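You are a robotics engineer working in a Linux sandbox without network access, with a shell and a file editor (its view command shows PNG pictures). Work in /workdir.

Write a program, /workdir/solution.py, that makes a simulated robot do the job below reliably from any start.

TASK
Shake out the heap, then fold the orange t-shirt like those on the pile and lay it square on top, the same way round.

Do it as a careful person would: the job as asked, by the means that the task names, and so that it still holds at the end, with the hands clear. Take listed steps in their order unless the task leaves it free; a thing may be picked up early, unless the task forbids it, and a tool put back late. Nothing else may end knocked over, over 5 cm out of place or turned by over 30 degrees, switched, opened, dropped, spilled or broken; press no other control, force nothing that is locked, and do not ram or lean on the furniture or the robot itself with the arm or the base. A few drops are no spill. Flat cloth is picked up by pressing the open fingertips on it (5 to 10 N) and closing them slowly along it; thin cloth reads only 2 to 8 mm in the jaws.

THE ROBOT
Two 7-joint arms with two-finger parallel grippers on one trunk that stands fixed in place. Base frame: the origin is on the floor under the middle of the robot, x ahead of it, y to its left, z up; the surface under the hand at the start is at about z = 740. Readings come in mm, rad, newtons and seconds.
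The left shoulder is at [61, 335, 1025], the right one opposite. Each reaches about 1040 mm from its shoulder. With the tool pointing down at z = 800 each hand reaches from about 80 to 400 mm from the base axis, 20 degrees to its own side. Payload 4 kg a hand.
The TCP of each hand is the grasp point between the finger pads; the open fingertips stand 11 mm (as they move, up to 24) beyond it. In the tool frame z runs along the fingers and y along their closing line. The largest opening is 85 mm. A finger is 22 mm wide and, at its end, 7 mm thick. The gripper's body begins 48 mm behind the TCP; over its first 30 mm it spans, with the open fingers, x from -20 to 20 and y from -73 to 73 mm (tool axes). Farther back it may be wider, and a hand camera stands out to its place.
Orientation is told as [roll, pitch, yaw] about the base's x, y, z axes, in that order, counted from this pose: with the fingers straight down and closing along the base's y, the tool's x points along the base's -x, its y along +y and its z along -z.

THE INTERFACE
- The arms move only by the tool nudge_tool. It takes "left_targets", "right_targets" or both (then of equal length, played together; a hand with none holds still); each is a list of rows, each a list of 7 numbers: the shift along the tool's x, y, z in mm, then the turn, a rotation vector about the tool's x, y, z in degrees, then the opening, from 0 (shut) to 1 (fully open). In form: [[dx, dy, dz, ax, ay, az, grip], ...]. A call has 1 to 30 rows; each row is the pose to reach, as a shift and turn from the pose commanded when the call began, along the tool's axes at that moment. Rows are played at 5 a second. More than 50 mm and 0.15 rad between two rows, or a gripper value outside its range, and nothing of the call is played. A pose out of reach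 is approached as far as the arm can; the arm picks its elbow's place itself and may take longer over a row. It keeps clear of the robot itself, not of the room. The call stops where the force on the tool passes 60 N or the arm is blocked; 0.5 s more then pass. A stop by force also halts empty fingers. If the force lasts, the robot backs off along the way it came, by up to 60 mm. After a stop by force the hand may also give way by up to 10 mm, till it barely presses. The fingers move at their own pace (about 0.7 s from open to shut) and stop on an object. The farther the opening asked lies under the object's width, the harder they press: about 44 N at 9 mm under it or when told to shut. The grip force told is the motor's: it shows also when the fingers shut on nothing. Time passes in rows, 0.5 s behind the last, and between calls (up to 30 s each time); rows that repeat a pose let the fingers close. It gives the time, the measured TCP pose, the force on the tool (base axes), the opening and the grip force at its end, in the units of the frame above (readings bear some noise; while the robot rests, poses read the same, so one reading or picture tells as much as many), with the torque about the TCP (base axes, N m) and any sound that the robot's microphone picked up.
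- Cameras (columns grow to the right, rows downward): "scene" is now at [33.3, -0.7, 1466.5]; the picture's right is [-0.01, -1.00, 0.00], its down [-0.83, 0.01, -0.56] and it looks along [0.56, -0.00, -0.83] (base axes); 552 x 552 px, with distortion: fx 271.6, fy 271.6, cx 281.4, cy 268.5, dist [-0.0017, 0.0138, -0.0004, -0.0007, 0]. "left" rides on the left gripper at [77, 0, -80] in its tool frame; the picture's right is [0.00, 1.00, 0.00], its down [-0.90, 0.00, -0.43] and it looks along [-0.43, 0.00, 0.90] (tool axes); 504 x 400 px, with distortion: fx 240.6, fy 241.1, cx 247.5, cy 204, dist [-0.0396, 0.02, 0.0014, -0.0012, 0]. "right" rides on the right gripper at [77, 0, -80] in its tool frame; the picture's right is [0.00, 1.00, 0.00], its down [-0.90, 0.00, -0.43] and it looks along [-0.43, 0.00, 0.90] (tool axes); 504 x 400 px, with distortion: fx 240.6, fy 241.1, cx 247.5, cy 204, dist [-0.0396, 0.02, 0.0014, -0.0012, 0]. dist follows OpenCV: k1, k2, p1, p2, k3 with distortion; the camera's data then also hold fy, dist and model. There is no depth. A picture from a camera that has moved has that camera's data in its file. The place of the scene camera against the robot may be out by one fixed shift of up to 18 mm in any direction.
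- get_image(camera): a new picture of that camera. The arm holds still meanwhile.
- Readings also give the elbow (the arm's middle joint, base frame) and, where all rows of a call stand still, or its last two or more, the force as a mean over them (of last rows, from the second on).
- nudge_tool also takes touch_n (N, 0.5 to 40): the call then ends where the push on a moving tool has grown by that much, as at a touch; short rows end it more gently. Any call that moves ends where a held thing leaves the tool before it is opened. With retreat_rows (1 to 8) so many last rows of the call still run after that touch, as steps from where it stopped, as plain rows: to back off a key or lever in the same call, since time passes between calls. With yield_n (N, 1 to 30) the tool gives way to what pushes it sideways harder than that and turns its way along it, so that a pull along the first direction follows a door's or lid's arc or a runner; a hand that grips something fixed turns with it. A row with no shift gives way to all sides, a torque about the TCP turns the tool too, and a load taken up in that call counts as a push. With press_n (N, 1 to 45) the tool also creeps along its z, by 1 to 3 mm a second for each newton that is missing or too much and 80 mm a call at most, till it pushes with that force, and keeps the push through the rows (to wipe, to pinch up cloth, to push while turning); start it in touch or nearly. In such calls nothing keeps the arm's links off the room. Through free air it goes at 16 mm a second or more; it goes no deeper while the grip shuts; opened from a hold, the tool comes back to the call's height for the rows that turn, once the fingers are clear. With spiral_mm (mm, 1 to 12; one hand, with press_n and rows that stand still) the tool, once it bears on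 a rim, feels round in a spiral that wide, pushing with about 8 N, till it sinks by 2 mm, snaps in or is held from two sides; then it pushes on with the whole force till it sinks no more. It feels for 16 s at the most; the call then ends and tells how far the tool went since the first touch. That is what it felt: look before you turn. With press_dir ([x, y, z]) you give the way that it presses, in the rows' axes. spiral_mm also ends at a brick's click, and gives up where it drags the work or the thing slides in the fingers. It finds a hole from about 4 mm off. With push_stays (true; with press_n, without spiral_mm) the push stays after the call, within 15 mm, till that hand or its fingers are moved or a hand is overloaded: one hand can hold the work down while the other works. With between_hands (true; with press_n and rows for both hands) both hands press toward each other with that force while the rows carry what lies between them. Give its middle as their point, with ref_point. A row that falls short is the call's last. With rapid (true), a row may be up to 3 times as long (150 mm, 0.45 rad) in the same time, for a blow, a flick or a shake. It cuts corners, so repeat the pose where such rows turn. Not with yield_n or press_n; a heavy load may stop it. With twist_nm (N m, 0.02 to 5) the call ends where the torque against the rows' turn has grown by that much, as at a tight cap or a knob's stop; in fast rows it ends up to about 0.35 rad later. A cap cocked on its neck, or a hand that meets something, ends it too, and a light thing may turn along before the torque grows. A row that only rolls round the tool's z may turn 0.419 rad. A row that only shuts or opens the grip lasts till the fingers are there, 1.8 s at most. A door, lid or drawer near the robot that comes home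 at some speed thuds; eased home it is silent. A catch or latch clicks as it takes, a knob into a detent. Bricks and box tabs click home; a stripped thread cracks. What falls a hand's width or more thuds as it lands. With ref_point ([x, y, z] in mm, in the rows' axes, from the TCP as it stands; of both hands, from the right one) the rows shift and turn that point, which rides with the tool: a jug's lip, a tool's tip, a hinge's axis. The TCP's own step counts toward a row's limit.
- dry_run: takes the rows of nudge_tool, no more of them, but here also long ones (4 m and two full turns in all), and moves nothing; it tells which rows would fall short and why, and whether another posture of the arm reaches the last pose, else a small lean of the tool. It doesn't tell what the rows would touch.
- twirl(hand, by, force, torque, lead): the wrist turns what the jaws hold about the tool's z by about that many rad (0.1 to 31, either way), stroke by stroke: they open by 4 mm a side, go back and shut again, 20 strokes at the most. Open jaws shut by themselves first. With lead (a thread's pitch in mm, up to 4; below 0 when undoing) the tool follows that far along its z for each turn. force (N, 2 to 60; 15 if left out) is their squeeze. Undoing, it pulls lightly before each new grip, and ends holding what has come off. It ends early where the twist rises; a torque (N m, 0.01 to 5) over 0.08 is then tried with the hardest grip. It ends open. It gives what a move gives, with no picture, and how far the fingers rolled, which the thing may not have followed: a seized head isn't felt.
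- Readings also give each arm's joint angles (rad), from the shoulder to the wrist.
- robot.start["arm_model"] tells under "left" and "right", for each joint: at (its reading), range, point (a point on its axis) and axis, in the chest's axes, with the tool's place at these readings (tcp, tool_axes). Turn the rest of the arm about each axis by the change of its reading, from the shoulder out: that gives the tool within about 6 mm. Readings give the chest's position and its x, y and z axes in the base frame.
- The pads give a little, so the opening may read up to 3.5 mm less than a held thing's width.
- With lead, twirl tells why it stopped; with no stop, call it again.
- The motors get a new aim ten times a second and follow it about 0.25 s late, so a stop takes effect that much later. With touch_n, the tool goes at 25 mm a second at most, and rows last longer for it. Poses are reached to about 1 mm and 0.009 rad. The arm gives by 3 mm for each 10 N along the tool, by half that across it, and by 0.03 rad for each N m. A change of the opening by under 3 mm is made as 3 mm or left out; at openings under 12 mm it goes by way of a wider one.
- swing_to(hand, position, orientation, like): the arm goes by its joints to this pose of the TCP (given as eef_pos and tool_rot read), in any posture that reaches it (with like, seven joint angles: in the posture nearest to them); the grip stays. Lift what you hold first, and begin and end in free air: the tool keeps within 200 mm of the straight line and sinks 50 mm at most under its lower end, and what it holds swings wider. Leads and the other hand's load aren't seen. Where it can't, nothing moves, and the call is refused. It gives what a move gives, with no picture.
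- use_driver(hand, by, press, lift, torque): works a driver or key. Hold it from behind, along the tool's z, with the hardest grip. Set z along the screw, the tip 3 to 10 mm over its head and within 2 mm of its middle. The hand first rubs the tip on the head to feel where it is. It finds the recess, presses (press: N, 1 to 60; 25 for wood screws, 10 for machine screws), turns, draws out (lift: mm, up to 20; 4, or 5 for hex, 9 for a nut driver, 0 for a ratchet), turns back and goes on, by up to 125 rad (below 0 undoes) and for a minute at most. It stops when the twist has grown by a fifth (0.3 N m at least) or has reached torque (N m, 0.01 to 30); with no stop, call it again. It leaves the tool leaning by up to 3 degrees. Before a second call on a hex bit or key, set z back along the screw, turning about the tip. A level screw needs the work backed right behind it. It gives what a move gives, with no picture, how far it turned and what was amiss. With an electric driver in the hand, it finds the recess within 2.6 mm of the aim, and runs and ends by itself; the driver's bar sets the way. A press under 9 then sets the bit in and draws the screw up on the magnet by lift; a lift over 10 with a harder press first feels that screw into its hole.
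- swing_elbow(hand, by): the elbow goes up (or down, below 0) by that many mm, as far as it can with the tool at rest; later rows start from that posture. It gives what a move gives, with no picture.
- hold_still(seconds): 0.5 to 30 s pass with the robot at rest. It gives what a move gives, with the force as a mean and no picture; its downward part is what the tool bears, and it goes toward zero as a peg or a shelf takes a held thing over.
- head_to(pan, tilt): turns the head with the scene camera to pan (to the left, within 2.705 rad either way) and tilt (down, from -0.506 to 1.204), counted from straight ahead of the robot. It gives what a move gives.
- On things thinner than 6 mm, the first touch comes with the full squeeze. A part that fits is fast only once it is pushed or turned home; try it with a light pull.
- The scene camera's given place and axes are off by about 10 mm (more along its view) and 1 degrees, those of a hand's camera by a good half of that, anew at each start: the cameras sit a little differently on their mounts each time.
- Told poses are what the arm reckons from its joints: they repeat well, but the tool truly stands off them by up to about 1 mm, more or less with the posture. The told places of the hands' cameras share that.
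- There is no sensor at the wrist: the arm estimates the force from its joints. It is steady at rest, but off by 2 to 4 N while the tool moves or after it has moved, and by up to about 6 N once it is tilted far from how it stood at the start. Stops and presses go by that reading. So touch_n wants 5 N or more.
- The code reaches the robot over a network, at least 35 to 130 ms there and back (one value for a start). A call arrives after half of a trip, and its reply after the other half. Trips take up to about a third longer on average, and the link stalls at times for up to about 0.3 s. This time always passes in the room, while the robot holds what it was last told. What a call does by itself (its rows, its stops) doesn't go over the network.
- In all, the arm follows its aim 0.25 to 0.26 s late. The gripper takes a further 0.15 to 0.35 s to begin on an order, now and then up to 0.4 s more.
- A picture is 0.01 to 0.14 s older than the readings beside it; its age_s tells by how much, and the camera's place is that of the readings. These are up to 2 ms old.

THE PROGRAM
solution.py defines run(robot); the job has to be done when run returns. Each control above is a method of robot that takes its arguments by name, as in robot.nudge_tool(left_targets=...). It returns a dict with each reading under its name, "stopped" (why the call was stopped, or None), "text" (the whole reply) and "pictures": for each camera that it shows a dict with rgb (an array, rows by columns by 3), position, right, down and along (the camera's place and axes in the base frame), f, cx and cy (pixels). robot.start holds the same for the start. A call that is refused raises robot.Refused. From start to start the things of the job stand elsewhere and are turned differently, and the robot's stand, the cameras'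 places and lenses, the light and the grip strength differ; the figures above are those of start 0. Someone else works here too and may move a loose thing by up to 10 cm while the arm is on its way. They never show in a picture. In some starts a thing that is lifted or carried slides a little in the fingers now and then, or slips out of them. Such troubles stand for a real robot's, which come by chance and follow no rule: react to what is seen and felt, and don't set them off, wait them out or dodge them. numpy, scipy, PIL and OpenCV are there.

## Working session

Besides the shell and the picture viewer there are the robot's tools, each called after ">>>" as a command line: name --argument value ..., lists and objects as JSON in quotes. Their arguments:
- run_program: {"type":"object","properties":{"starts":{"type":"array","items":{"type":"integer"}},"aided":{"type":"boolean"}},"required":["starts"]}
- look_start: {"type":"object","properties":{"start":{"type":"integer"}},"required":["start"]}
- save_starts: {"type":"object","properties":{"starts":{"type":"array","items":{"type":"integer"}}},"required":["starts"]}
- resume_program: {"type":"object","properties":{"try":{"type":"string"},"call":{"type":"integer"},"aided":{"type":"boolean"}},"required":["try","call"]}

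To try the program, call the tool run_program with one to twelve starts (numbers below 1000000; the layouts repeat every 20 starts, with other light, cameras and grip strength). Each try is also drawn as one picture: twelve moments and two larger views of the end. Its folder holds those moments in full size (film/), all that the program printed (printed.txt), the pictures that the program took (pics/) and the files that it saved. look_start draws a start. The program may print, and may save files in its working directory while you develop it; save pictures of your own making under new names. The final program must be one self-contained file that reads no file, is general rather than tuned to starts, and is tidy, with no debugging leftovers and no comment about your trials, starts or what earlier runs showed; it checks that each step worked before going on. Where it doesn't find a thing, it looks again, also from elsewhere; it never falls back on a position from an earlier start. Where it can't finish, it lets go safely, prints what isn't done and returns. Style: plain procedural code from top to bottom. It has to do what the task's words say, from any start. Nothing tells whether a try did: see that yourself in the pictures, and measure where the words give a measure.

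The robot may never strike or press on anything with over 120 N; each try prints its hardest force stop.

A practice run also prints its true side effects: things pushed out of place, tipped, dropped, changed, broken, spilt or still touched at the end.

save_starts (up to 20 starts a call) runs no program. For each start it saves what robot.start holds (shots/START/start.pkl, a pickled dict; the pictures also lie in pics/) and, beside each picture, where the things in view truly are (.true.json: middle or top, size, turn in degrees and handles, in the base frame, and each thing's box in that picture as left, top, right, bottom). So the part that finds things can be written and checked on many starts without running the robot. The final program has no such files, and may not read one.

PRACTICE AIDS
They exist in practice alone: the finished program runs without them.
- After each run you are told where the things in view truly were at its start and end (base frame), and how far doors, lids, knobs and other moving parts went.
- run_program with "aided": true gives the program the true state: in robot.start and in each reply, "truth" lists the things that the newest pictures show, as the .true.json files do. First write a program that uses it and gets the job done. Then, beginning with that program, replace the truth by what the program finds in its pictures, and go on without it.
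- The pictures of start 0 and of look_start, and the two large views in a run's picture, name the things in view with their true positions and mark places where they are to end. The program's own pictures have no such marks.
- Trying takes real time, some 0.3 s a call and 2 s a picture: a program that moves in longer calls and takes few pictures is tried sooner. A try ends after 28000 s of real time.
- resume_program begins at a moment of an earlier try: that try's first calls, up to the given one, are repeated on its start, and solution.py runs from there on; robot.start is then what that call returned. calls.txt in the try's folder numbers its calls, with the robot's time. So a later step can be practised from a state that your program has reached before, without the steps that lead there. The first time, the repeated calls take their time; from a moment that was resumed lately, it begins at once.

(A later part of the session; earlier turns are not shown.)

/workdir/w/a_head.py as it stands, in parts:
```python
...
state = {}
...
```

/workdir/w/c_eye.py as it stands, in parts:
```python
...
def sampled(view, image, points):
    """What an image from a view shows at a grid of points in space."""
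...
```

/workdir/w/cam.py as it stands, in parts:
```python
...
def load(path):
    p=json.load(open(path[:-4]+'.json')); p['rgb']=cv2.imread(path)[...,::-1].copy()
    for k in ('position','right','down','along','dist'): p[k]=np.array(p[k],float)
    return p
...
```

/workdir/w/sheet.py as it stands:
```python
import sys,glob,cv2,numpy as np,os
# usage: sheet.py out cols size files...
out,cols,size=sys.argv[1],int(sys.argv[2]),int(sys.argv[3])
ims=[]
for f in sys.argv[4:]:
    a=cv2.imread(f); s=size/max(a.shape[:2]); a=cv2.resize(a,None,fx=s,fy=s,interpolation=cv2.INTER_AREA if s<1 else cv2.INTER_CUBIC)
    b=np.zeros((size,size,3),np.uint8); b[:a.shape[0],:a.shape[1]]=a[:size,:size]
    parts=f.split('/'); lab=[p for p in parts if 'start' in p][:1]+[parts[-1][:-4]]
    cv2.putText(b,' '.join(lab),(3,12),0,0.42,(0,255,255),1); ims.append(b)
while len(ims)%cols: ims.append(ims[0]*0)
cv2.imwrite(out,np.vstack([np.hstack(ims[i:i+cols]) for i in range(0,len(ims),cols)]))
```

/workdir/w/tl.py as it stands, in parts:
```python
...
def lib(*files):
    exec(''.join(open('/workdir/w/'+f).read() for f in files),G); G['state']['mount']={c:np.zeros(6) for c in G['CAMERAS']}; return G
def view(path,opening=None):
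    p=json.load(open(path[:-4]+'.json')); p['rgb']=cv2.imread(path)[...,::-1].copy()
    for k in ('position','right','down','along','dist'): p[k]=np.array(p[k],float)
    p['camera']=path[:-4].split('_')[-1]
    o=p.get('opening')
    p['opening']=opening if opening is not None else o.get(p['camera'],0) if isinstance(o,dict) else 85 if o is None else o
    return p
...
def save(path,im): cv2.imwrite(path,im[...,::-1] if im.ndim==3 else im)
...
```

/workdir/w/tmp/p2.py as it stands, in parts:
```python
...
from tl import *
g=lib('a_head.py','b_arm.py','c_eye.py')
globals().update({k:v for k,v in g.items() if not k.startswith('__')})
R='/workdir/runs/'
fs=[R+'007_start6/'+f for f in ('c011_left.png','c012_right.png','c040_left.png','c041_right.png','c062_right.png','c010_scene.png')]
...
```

>>> run_program --starts '[0,1,2,3,4,5,6,7,8,10,11,19]' --aided true

```text
start 0: the program ran to its end; ended at 254 s after 130 calls; force stops 0; side effects: none; picture: runs/008_start0/film.png
truly, at the start (base frame, mm): orange t-shirt middle [453.0, -55.0, 784.0], its own corners (two of the hem, then the upper outer ends) [[547.0, -47.0, 743.0], [443.0, -73.0, 742.0], [534.0, 71.0, 752.0], [522.0, -114.0, 741.0]], the middle of its top edge [344.0, -23.0, 744.0], 12% lying open; folded teal t-shirt middle [468.0, -407.0, 769.0], turned -81.0 degrees; folded black t-shirt middle [481.0, -391.0, 749.0], turned -84.0 degrees
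truly, at the end (base frame, mm): orange t-shirt middle [464.0, -399.0, 784.0], its own corners (two of the hem, then the upper outer ends) [[606.0, -234.0, 745.0], [656.0, -533.0, 741.0], [404.0, -590.0, 741.0], [344.0, -232.0, 745.0]], the middle of its top edge [558.0, -408.0, 802.0], 37% lying open; folded teal t-shirt middle [468.0, -407.0, 769.0], turned -81.0 degrees; folded black t-shirt middle [481.0, -391.0, 749.0], turned -84.0 degrees
variant 0 along 25 15 4
overhang [30.6 -1.4 99.6 50.6] fill 0.73 printed True
Not done: it does not match the edges of the pile

start 1: the program ran to its end; ended at 402 s after 163 calls; force stops 0; side effects: games tee is still touched; picture: runs/008_start1/film.png
truly, at the start (base frame, mm): orange t-shirt middle [454.0, -54.0, 784.0], its own corners (two of the hem, then the upper outer ends) [[547.0, -47.0, 743.0], [443.0, -73.0, 742.0], [534.0, 71.0, 752.0], [522.0, -114.0, 741.0]], the middle of its top edge [344.0, -23.0, 744.0], 12% lying open; folded teal t-shirt middle [409.0, -481.0, 769.0], turned -98.0 degrees; folded black t-shirt middle [425.0, -481.0, 749.0], turned -101.0 degrees; screen spray middle [290.0, 456.0, 795.0], turned -90.0 degrees
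truly, at the end (base frame, mm): orange t-shirt middle [655.0, 46.0, 1329.0], its own corners (two of the hem, then the upper outer ends) [[590.0, -163.0, 1025.0], [663.0, -350.0, 1412.0], [658.0, 158.0, 1225.0], [702.0, 66.0, 1335.0]], the middle of its top edge [702.0, 311.0, 1395.0], 18% lying open
variant 1 across 25 0 0
TIME CAP

start 2: the program ran to its end; ended at 371 s after 175 calls; force stops 1, the hardest at 60 N; side effects: mailer leaflet was pushed out of place; picture: runs/008_start2/film.png
truly, at the start (base frame, mm): orange t-shirt middle [454.0, -54.0, 784.0], its own corners (two of the hem, then the upper outer ends) [[547.0, -47.0, 743.0], [443.0, -73.0, 742.0], [534.0, 71.0, 752.0], [522.0, -114.0, 741.0]], the middle of its top edge [344.0, -23.0, 744.0], 12% lying open; folded teal t-shirt middle [423.0, -502.0, 769.0], turned -99.0 degrees; folded black t-shirt middle [439.0, -501.0, 749.0], turned -101.0 degrees
truly, at the end (base frame, mm): orange t-shirt middle [421.0, -503.0, 794.0], its own corners (two of the hem, then the upper outer ends) [[626.0, -501.0, 762.0], [584.0, -673.0, 762.0], [359.0, -630.0, 794.0], [370.0, -383.0, 790.0]], the middle of its top edge [516.0, -521.0, 801.0], 28% lying open; folded teal t-shirt middle [423.0, -502.0, 769.0], turned -99.0 degrees; folded black t-shirt middle [439.0, -501.0, 749.0], turned -101.0 degrees
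variant 2 along 0 0 0
While shaking out: the shirt slipped out of the fingers
overhang [ 22.  -38.7  12.7  30.8] fill 0.83 printed True
Not done: it does not match the edges of the pile

start 3: the program ran to its end; ended at 261 s after 129 calls; force stops 0; side effects: mailer leaflet was pushed out of place; picture: runs/008_start3/film.png
truly, at the start (base frame, mm): orange t-shirt middle [454.0, -54.0, 784.0], its own corners (two of the hem, then the upper outer ends) [[547.0, -47.0, 743.0], [443.0, -73.0, 742.0], [534.0, 71.0, 752.0], [522.0, -114.0, 741.0]], the middle of its top edge [344.0, -23.0, 744.0], 12% lying open; folded teal t-shirt middle [493.0, -452.0, 769.0], turned -80.0 degrees; folded black t-shirt middle [507.0, -436.0, 749.0], turned -83.0 degrees
truly, at the end (base frame, mm): orange t-shirt middle [514.0, -450.0, 796.0], its own corners (two of the hem, then the upper outer ends) [[648.0, -369.0, 782.0], [650.0, -570.0, 774.0], [507.0, -467.0, 784.0], [458.0, -314.0, 760.0]], the middle of its top edge [618.0, -447.0, 795.0], 26% lying open; folded teal t-shirt middle [492.0, -452.0, 769.0], turned -80.0 degrees; folded black t-shirt middle [505.0, -437.0, 749.0], turned -83.0 degrees
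variant 3 across 0 15 4
overhang [ 37.2 -44.9  17.2  28.7] fill 0.78 printed True
Not done: it does not match the edges of the pile

start 4: the program ran to its end; ended at 216 s after 113 calls; force stops 0; side effects: none; picture: runs/008_start4/film.png
truly, at the start (base frame, mm): orange t-shirt middle [437.0, -9.0, 784.0], its own corners (two of the hem, then the upper outer ends) [[343.0, -17.0, 743.0], [447.0, 9.0, 742.0], [356.0, -135.0, 752.0], [368.0, 50.0, 741.0]], the middle of its top edge [546.0, -41.0, 744.0], 12% lying open; screen spray middle [290.0, 456.0, 795.0], turned -90.0 degrees; putty pot middle [375.0, 483.0, 769.0], turned -90.0 degrees; folded teal t-shirt middle [485.0, -545.0, 769.0], turned -87.0 degrees; folded black t-shirt middle [501.0, -538.0, 749.0], turned -90.0 degrees
truly, at the end (base frame, mm): orange t-shirt middle [493.0, -556.0, 795.0], its own corners (two of the hem, then the upper outer ends) [[690.0, -489.0, 742.0], [659.0, -694.0, 745.0], [431.0, -636.0, 798.0], [400.0, -456.0, 803.0]], the middle of its top edge [624.0, -538.0, 797.0], 26% lying open; folded teal t-shirt middle [485.0, -545.0, 769.0], turned -87.0 degrees; folded black t-shirt middle [501.0, -538.0, 749.0], turned -90.0 degrees
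variant 4 along 25 0 4
overhang [ 28.5 -50.9  -8.8  19.1] fill 0.69 printed False
Not done: its front is not on top; it does not match the edges of the pile

start 5: the program ran to its end; ended at 253 s after 129 calls; force stops 0; side effects: mailer leaflet was pushed out of place; picture: runs/008_start5/film.png
truly, at the start (base frame, mm): orange t-shirt middle [453.0, -55.0, 784.0], its own corners (two of the hem, then the upper outer ends) [[547.0, -47.0, 743.0], [443.0, -73.0, 742.0], [534.0, 71.0, 752.0], [522.0, -114.0, 741.0]], the middle of its top edge [344.0, -23.0, 744.0], 12% lying open; folded teal t-shirt middle [429.0, -512.0, 769.0], turned -89.0 degrees; folded black t-shirt middle [447.0, -507.0, 749.0], turned -92.0 degrees
truly, at the end (base frame, mm): orange t-shirt middle [466.0, -516.0, 794.0], its own corners (two of the hem, then the upper outer ends) [[650.0, -438.0, 742.0], [522.0, -666.0, 754.0], [389.0, -634.0, 829.0], [451.0, -490.0, 784.0]], the middle of its top edge [558.0, -501.0, 811.0], 25% lying open; folded teal t-shirt middle [429.0, -512.0, 769.0], turned -89.0 degrees; folded black t-shirt middle [447.0, -507.0, 749.0], turned -92.0 degrees
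variant 5 across 25 0 0
overhang [ 38.1 -53.5  19.9  31. ] fill 0.76 printed True
Not done: it does not match the edges of the pile

start 6: the program ran to its end; ended at 401 s after 165 calls; force stops 0; side effects: none; picture: runs/008_start6/film.png
truly, at the start (base frame, mm): orange t-shirt middle [454.0, -54.0, 784.0], its own corners (two of the hem, then the upper outer ends) [[547.0, -47.0, 743.0], [443.0, -73.0, 742.0], [534.0, 71.0, 752.0], [522.0, -114.0, 741.0]], the middle of its top edge [344.0, -23.0, 744.0], 12% lying open; folded teal t-shirt middle [483.0, -487.0, 769.0], turned -78.0 degrees; folded black t-shirt middle [496.0, -473.0, 749.0], turned -81.0 degrees; screen spray middle [290.0, 456.0, 795.0], turned -90.0 degrees; putty pot middle [375.0, 483.0, 769.0], turned -90.0 degrees
truly, at the end (base frame, mm): orange t-shirt middle [492.0, 36.0, 750.0], its own corners (two of the hem, then the upper outer ends) [[728.0, -115.0, 756.0], [261.0, -104.0, 751.0], [244.0, 77.0, 741.0], [743.0, 26.0, 741.0]], the middle of its top edge [469.0, 32.0, 741.0], 50% lying open
variant 6 along 0 15 0
TIME CAP

start 7: the program ran to its end; ended at 199 s after 94 calls; force stops 0; side effects: none; picture: runs/008_start7/film.png
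truly, at the start (base frame, mm): orange t-shirt middle [437.0, -9.0, 784.0], its own corners (two of the hem, then the upper outer ends) [[343.0, -17.0, 743.0], [447.0, 9.0, 742.0], [356.0, -134.0, 752.0], [368.0, 50.0, 741.0]], the middle of its top edge [546.0, -41.0, 744.0], 12% lying open; folded teal t-shirt middle [497.0, -506.0, 769.0], turned -96.0 degrees; folded black t-shirt middle [513.0, -508.0, 749.0], turned -99.0 degrees; screen spray middle [290.0, 456.0, 795.0], turned -90.0 degrees; putty pot middle [375.0, 483.0, 769.0], turned -90.0 degrees
truly, at the end (base frame, mm): orange t-shirt middle [711.0, -513.0, 841.0], its own corners (two of the hem, then the upper outer ends) [[746.0, -416.0, 741.0], [725.0, -620.0, 741.0], [780.0, -536.0, 870.0], [747.0, -409.0, 794.0]], the middle of its top edge [724.0, -467.0, 1045.0], 11% lying open
variant 7 across 0 0 4
Not done: an arm was stopped: out of reach

start 8: the program ran to its end; ended at 300 s after 143 calls; force stops 0; side effects: none; picture: runs/008_start8/film.png
truly, at the start (base frame, mm): orange t-shirt middle [454.0, -54.0, 784.0], its own corners (two of the hem, then the upper outer ends) [[547.0, -47.0, 743.0], [443.0, -73.0, 742.0], [534.0, 71.0, 752.0], [522.0, -114.0, 741.0]], the middle of its top edge [344.0, -23.0, 744.0], 12% lying open; folded teal t-shirt middle [506.0, -469.0, 769.0], turned -94.0 degrees; folded black t-shirt middle [523.0, -471.0, 749.0], turned -96.0 degrees; putty pot middle [375.0, 483.0, 769.0], turned -90.0 degrees; screen spray middle [290.0, 456.0, 795.0], turned -90.0 degrees; green cloth middle [705.0, 453.0, 758.0], its own corners [[765.0, 550.0, 743.0], [683.0, 481.0, 741.0], [622.0, 349.0, 741.0], [777.0, 475.0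, 741.0]], 22% lying open
truly, at the end (base frame, mm): orange t-shirt middle [503.0, -490.0, 791.0], its own corners (two of the hem, then the upper outer ends) [[641.0, -357.0, 790.0], [609.0, -663.0, 754.0], [454.0, -524.0, 784.0], [397.0, -381.0, 805.0]], the middle of its top edge [599.0, -488.0, 813.0], 31% lying open; folded teal t-shirt middle [505.0, -469.0, 769.0], turned -94.0 degrees; folded black t-shirt middle [522.0, -471.0, 749.0], turned -96.0 degrees
variant 8 along 25 0 4
overhang [ 26.7 -35.5  41.1  55.3] fill 0.78 printed True
Not done: it does not match the edges of the pile

start 10: the program ran to its end; ended at 218 s after 105 calls; force stops 0; side effects: mailer leaflet was pushed out of place; games tee is still touched; picture: runs/008_start10/film.png
truly, at the start (base frame, mm): orange t-shirt middle [454.0, -54.0, 784.0], its own corners (two of the hem, then the upper outer ends) [[547.0, -47.0, 743.0], [443.0, -73.0, 742.0], [534.0, 71.0, 752.0], [522.0, -114.0, 741.0]], the middle of its top edge [344.0, -23.0, 744.0], 12% lying open; folded teal t-shirt middle [481.0, -508.0, 769.0], turned -89.0 degrees; folded black t-shirt middle [498.0, -503.0, 749.0], turned -91.0 degrees
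truly, at the end (base frame, mm): orange t-shirt middle [619.0, 20.0, 750.0], its own corners (two of the hem, then the upper outer ends) [[896.0, 63.0, 754.0], [875.0, 0.0, 774.0], [419.0, -24.0, 786.0], [454.0, -17.0, 751.0]], the middle of its top edge [331.0, 26.0, 742.0], 45% lying open; screen spray middle [290.0, 456.0, 795.0], turned -90.0 degrees; putty pot middle [375.0, 483.0, 769.0], turned -90.0 degrees; air blower middle [285.0, 523.0, 798.0], turned -90.0 degrees; cleaning caddy middle [383.0, 528.0, 752.0], turned -90.0 degrees; folded black t-shirt middle [498.0, -503.0, 749.0], turned -91.0 degrees
variant 10 along 0 0 0
Not done: a pinch caught no cloth

start 11: the program ran to its end; ended at 261 s after 128 calls; force stops 0; side effects: mailer leaflet was pushed out of place; picture: runs/008_start11/film.png
truly, at the start (base frame, mm): orange t-shirt middle [454.0, -54.0, 784.0], its own corners (two of the hem, then the upper outer ends) [[547.0, -47.0, 743.0], [443.0, -73.0, 742.0], [534.0, 71.0, 752.0], [522.0, -114.0, 741.0]], the middle of its top edge [344.0, -23.0, 744.0], 12% lying open; folded teal t-shirt middle [450.0, -528.0, 769.0], turned -84.0 degrees; folded black t-shirt middle [465.0, -517.0, 749.0], turned -87.0 degrees
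truly, at the end (base frame, mm): orange t-shirt middle [462.0, -532.0, 795.0], its own corners (two of the hem, then the upper outer ends) [[622.0, -388.0, 755.0], [581.0, -681.0, 742.0], [436.0, -590.0, 801.0], [399.0, -455.0, 788.0]], the middle of its top edge [567.0, -510.0, 803.0], 29% lying open; folded teal t-shirt middle [450.0, -528.0, 769.0], turned -84.0 degrees; folded black t-shirt middle [465.0, -517.0, 749.0], turned -87.0 degrees
variant 11 across 0 0 4
overhang [ 14.8 -38.3  39.3  38.2] fill 0.83 printed True
Not done: it does not match the edges of the pile

start 19: the program ran to its end; ended at 259 s after 131 calls; force stops 0; side effects: mailer leaflet was pushed out of place; picture: runs/008_start19/film.png
truly, at the start (base frame, mm): orange t-shirt middle [454.0, -54.0, 784.0], its own corners (two of the hem, then the upper outer ends) [[547.0, -47.0, 743.0], [443.0, -73.0, 742.0], [534.0, 71.0, 752.0], [522.0, -114.0, 741.0]], the middle of its top edge [344.0, -23.0, 744.0], 12% lying open; folded teal t-shirt middle [484.0, -431.0, 769.0], turned -71.0 degrees; folded black t-shirt middle [495.0, -424.0, 749.0], turned -74.0 degrees
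truly, at the end (base frame, mm): orange t-shirt middle [499.0, -415.0, 798.0], its own corners (two of the hem, then the upper outer ends) [[564.0, -286.0, 781.0], [625.0, -449.0, 781.0], [549.0, -567.0, 772.0], [489.0, -400.0, 798.0]], the middle of its top edge [580.0, -380.0, 811.0], 24% lying open; folded teal t-shirt middle [483.0, -431.0, 769.0], turned -71.0 degrees; folded black t-shirt middle [494.0, -425.0, 749.0], turned -74.0 degrees
variant 19 across 0 0 4
overhang [ 11.9 -25.5  36.5  26.2] fill 0.74 printed True
Not done: it does not match the edges of the pile
```

```bash
cd /workdir/runs; for k in 0 1 2 3 4 5 6 7 8 10 11 19; do tail -3 008_start$k/log.txt | grep -o "^#[0-9]* \[[^]]*\]" | tail -1; done | tr '\n' ' '; F=""; for k in 0 2 3 4 5 8 11 19; do F="$F $(ls 008_start$k/c*_right.png | tail -2 | head -1)"; done; python3 ../w/sheet.py ../w/tmp/o.png 4 480 $F
```

```text
#130 [253.9|2737] #163 [402.0|4745] #175 [370.8|4109] #129 [260.5|3066] #113 [216.0|2500] #129 [253.2|3082] #94 [199.2|2304] #143 [300.0|3235] #105 [218.3|2381] #128 [260.9|3124] #131 [258.8|2826] 
```

View /workdir/w/tmp/o.png

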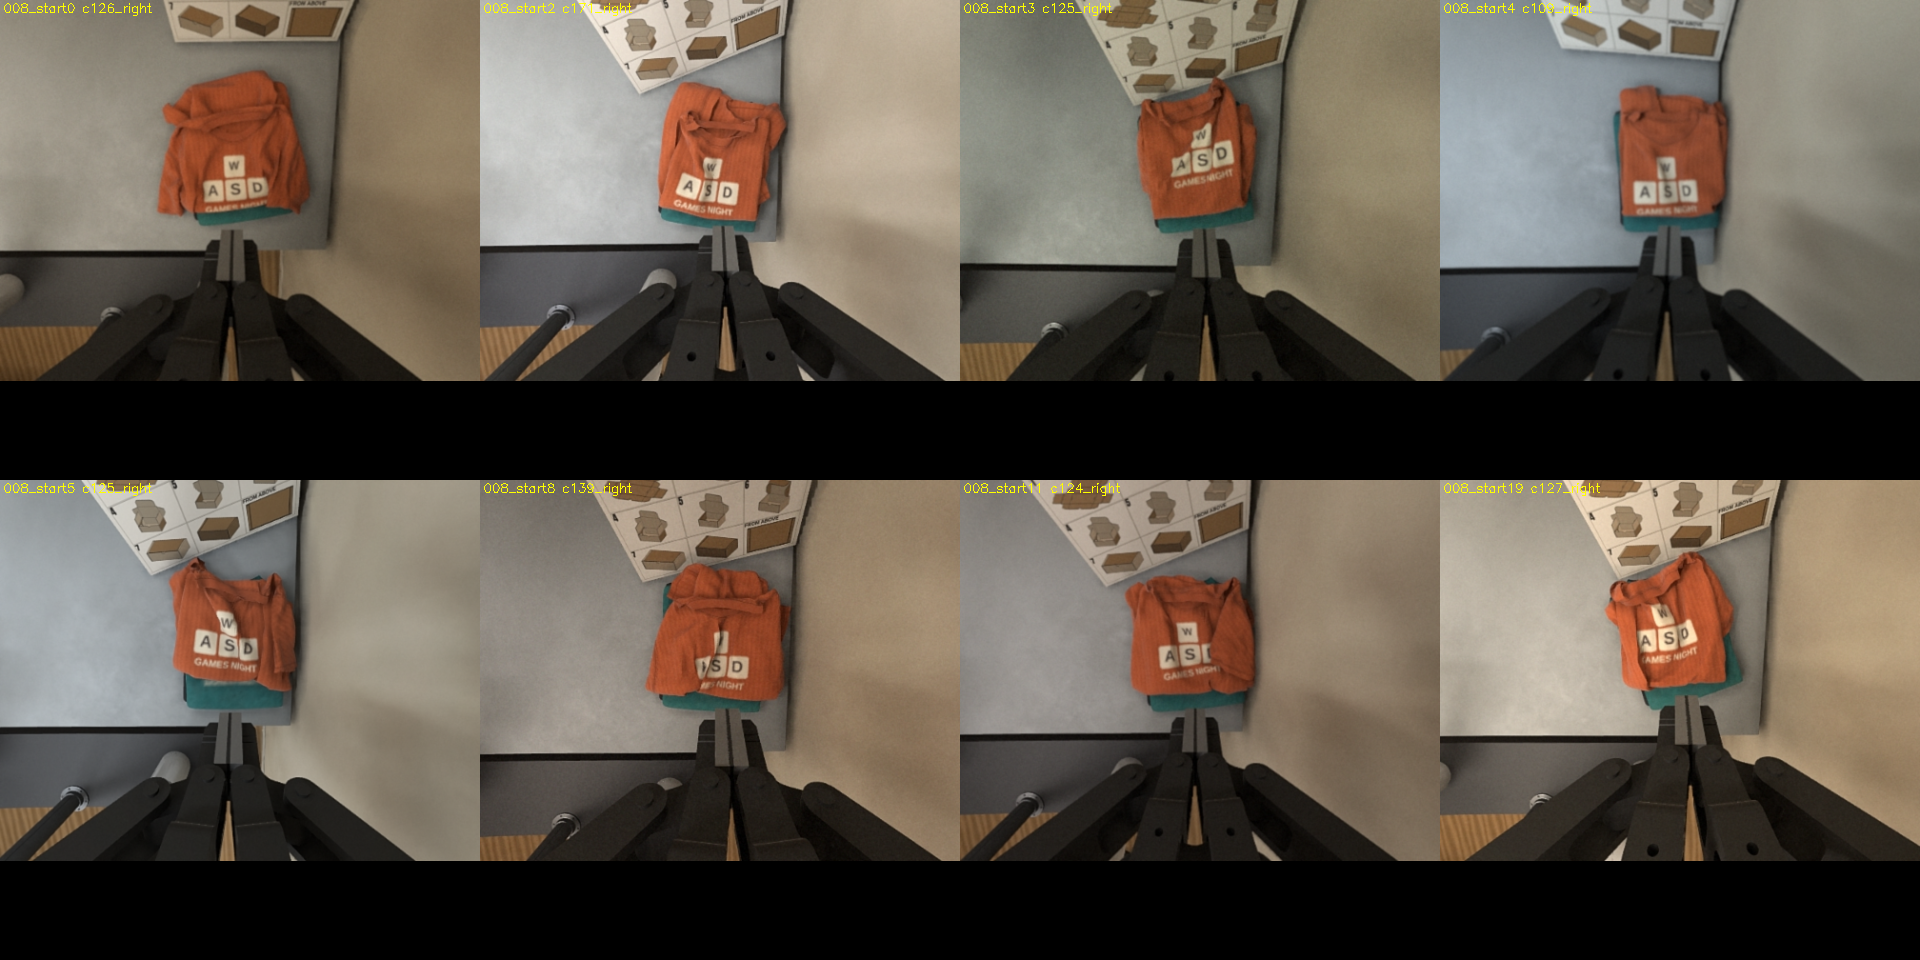

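```bash
cd /workdir/w; cat > pl.py <<'E'
import sys; sys.path.insert(0,'/workdir/w')
from tl import *
g=lib('a_head.py','b_arm.py','c_eye.py')
globals().update({k:v for k,v in g.items() if not k.startswith('__')})
np.set_printoptions(precision=1,suppress=True,linewidth=200)
R='/workdir/runs/'
def pics(run,k):
    out=[]
    for f in sorted(glob.glob(R+f'{run}_start{k}/c*.png')):
        j=json.load(open(f[:-4]+'.json')); out.append((f,j))
    return out
def V(f):
    v=view(f); state['mount']={c:np.array(x) for c,x in v['mount'].items()}; return v
def top(f,level,box,scale=1.0,label=None):
    "rectified picture of box (x0,x1,y0,y1) at scale px/mm"
    v=V(f); x0,x1,y0,y1=box
    ys,xs=np.meshgrid(np.arange(y1,y0,-1/scale),np.arange(x1,x0,-1/scale))
    im=sampled(v,v['rgb'],np.dstack([xs,ys,np.full(xs.shape,float(level))])).copy()
    cv2.putText(im,label or f.split('/')[-2][4:]+' '+f.split('/')[-1][:-4],(3,12),0,0.42,(255,255,0),1)
    return im
def P(xy,box,scale): return (int((box[3]-xy[1])*scale),int((box[1]-xy[0])*scale))
def truth(j,name='orange'):
    return next((t for t in j['truth'] or [] if name in t['name']),None)
def starts(run): return sorted(int(d.split('start')[-1]) for d in glob.glob(R+f'{run}_start*'))
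E
cat > tmp/p3.py <<'E'
import sys; sys.path.insert(0,'/workdir/w')
from pl import *
run=sys.argv[1]; ks=[int(a) for a in sys.argv[2:]]
ims=[]
for k in ks:
    S=[f for f,j in pics(run,k) if j['who'][-1:]==['survey'] and 'scene' in f][-3:]
    ims+=[top(f,745,(170,1000,-330,430),0.6) for f in S]
ims=[np.vstack(ims[i:i+3]) for i in range(0,len(ims),3)]
save('/workdir/w/tmp/o.png',np.hstack(ims))
E
python3 tmp/p3.py 008 0 2 3 4; cp tmp/o.png tmp/o1.png;  python3 tmp/p3.py 008 5 7 8 10; cp tmp/o.png tmp/o2.png
```

```text
(no output)
```

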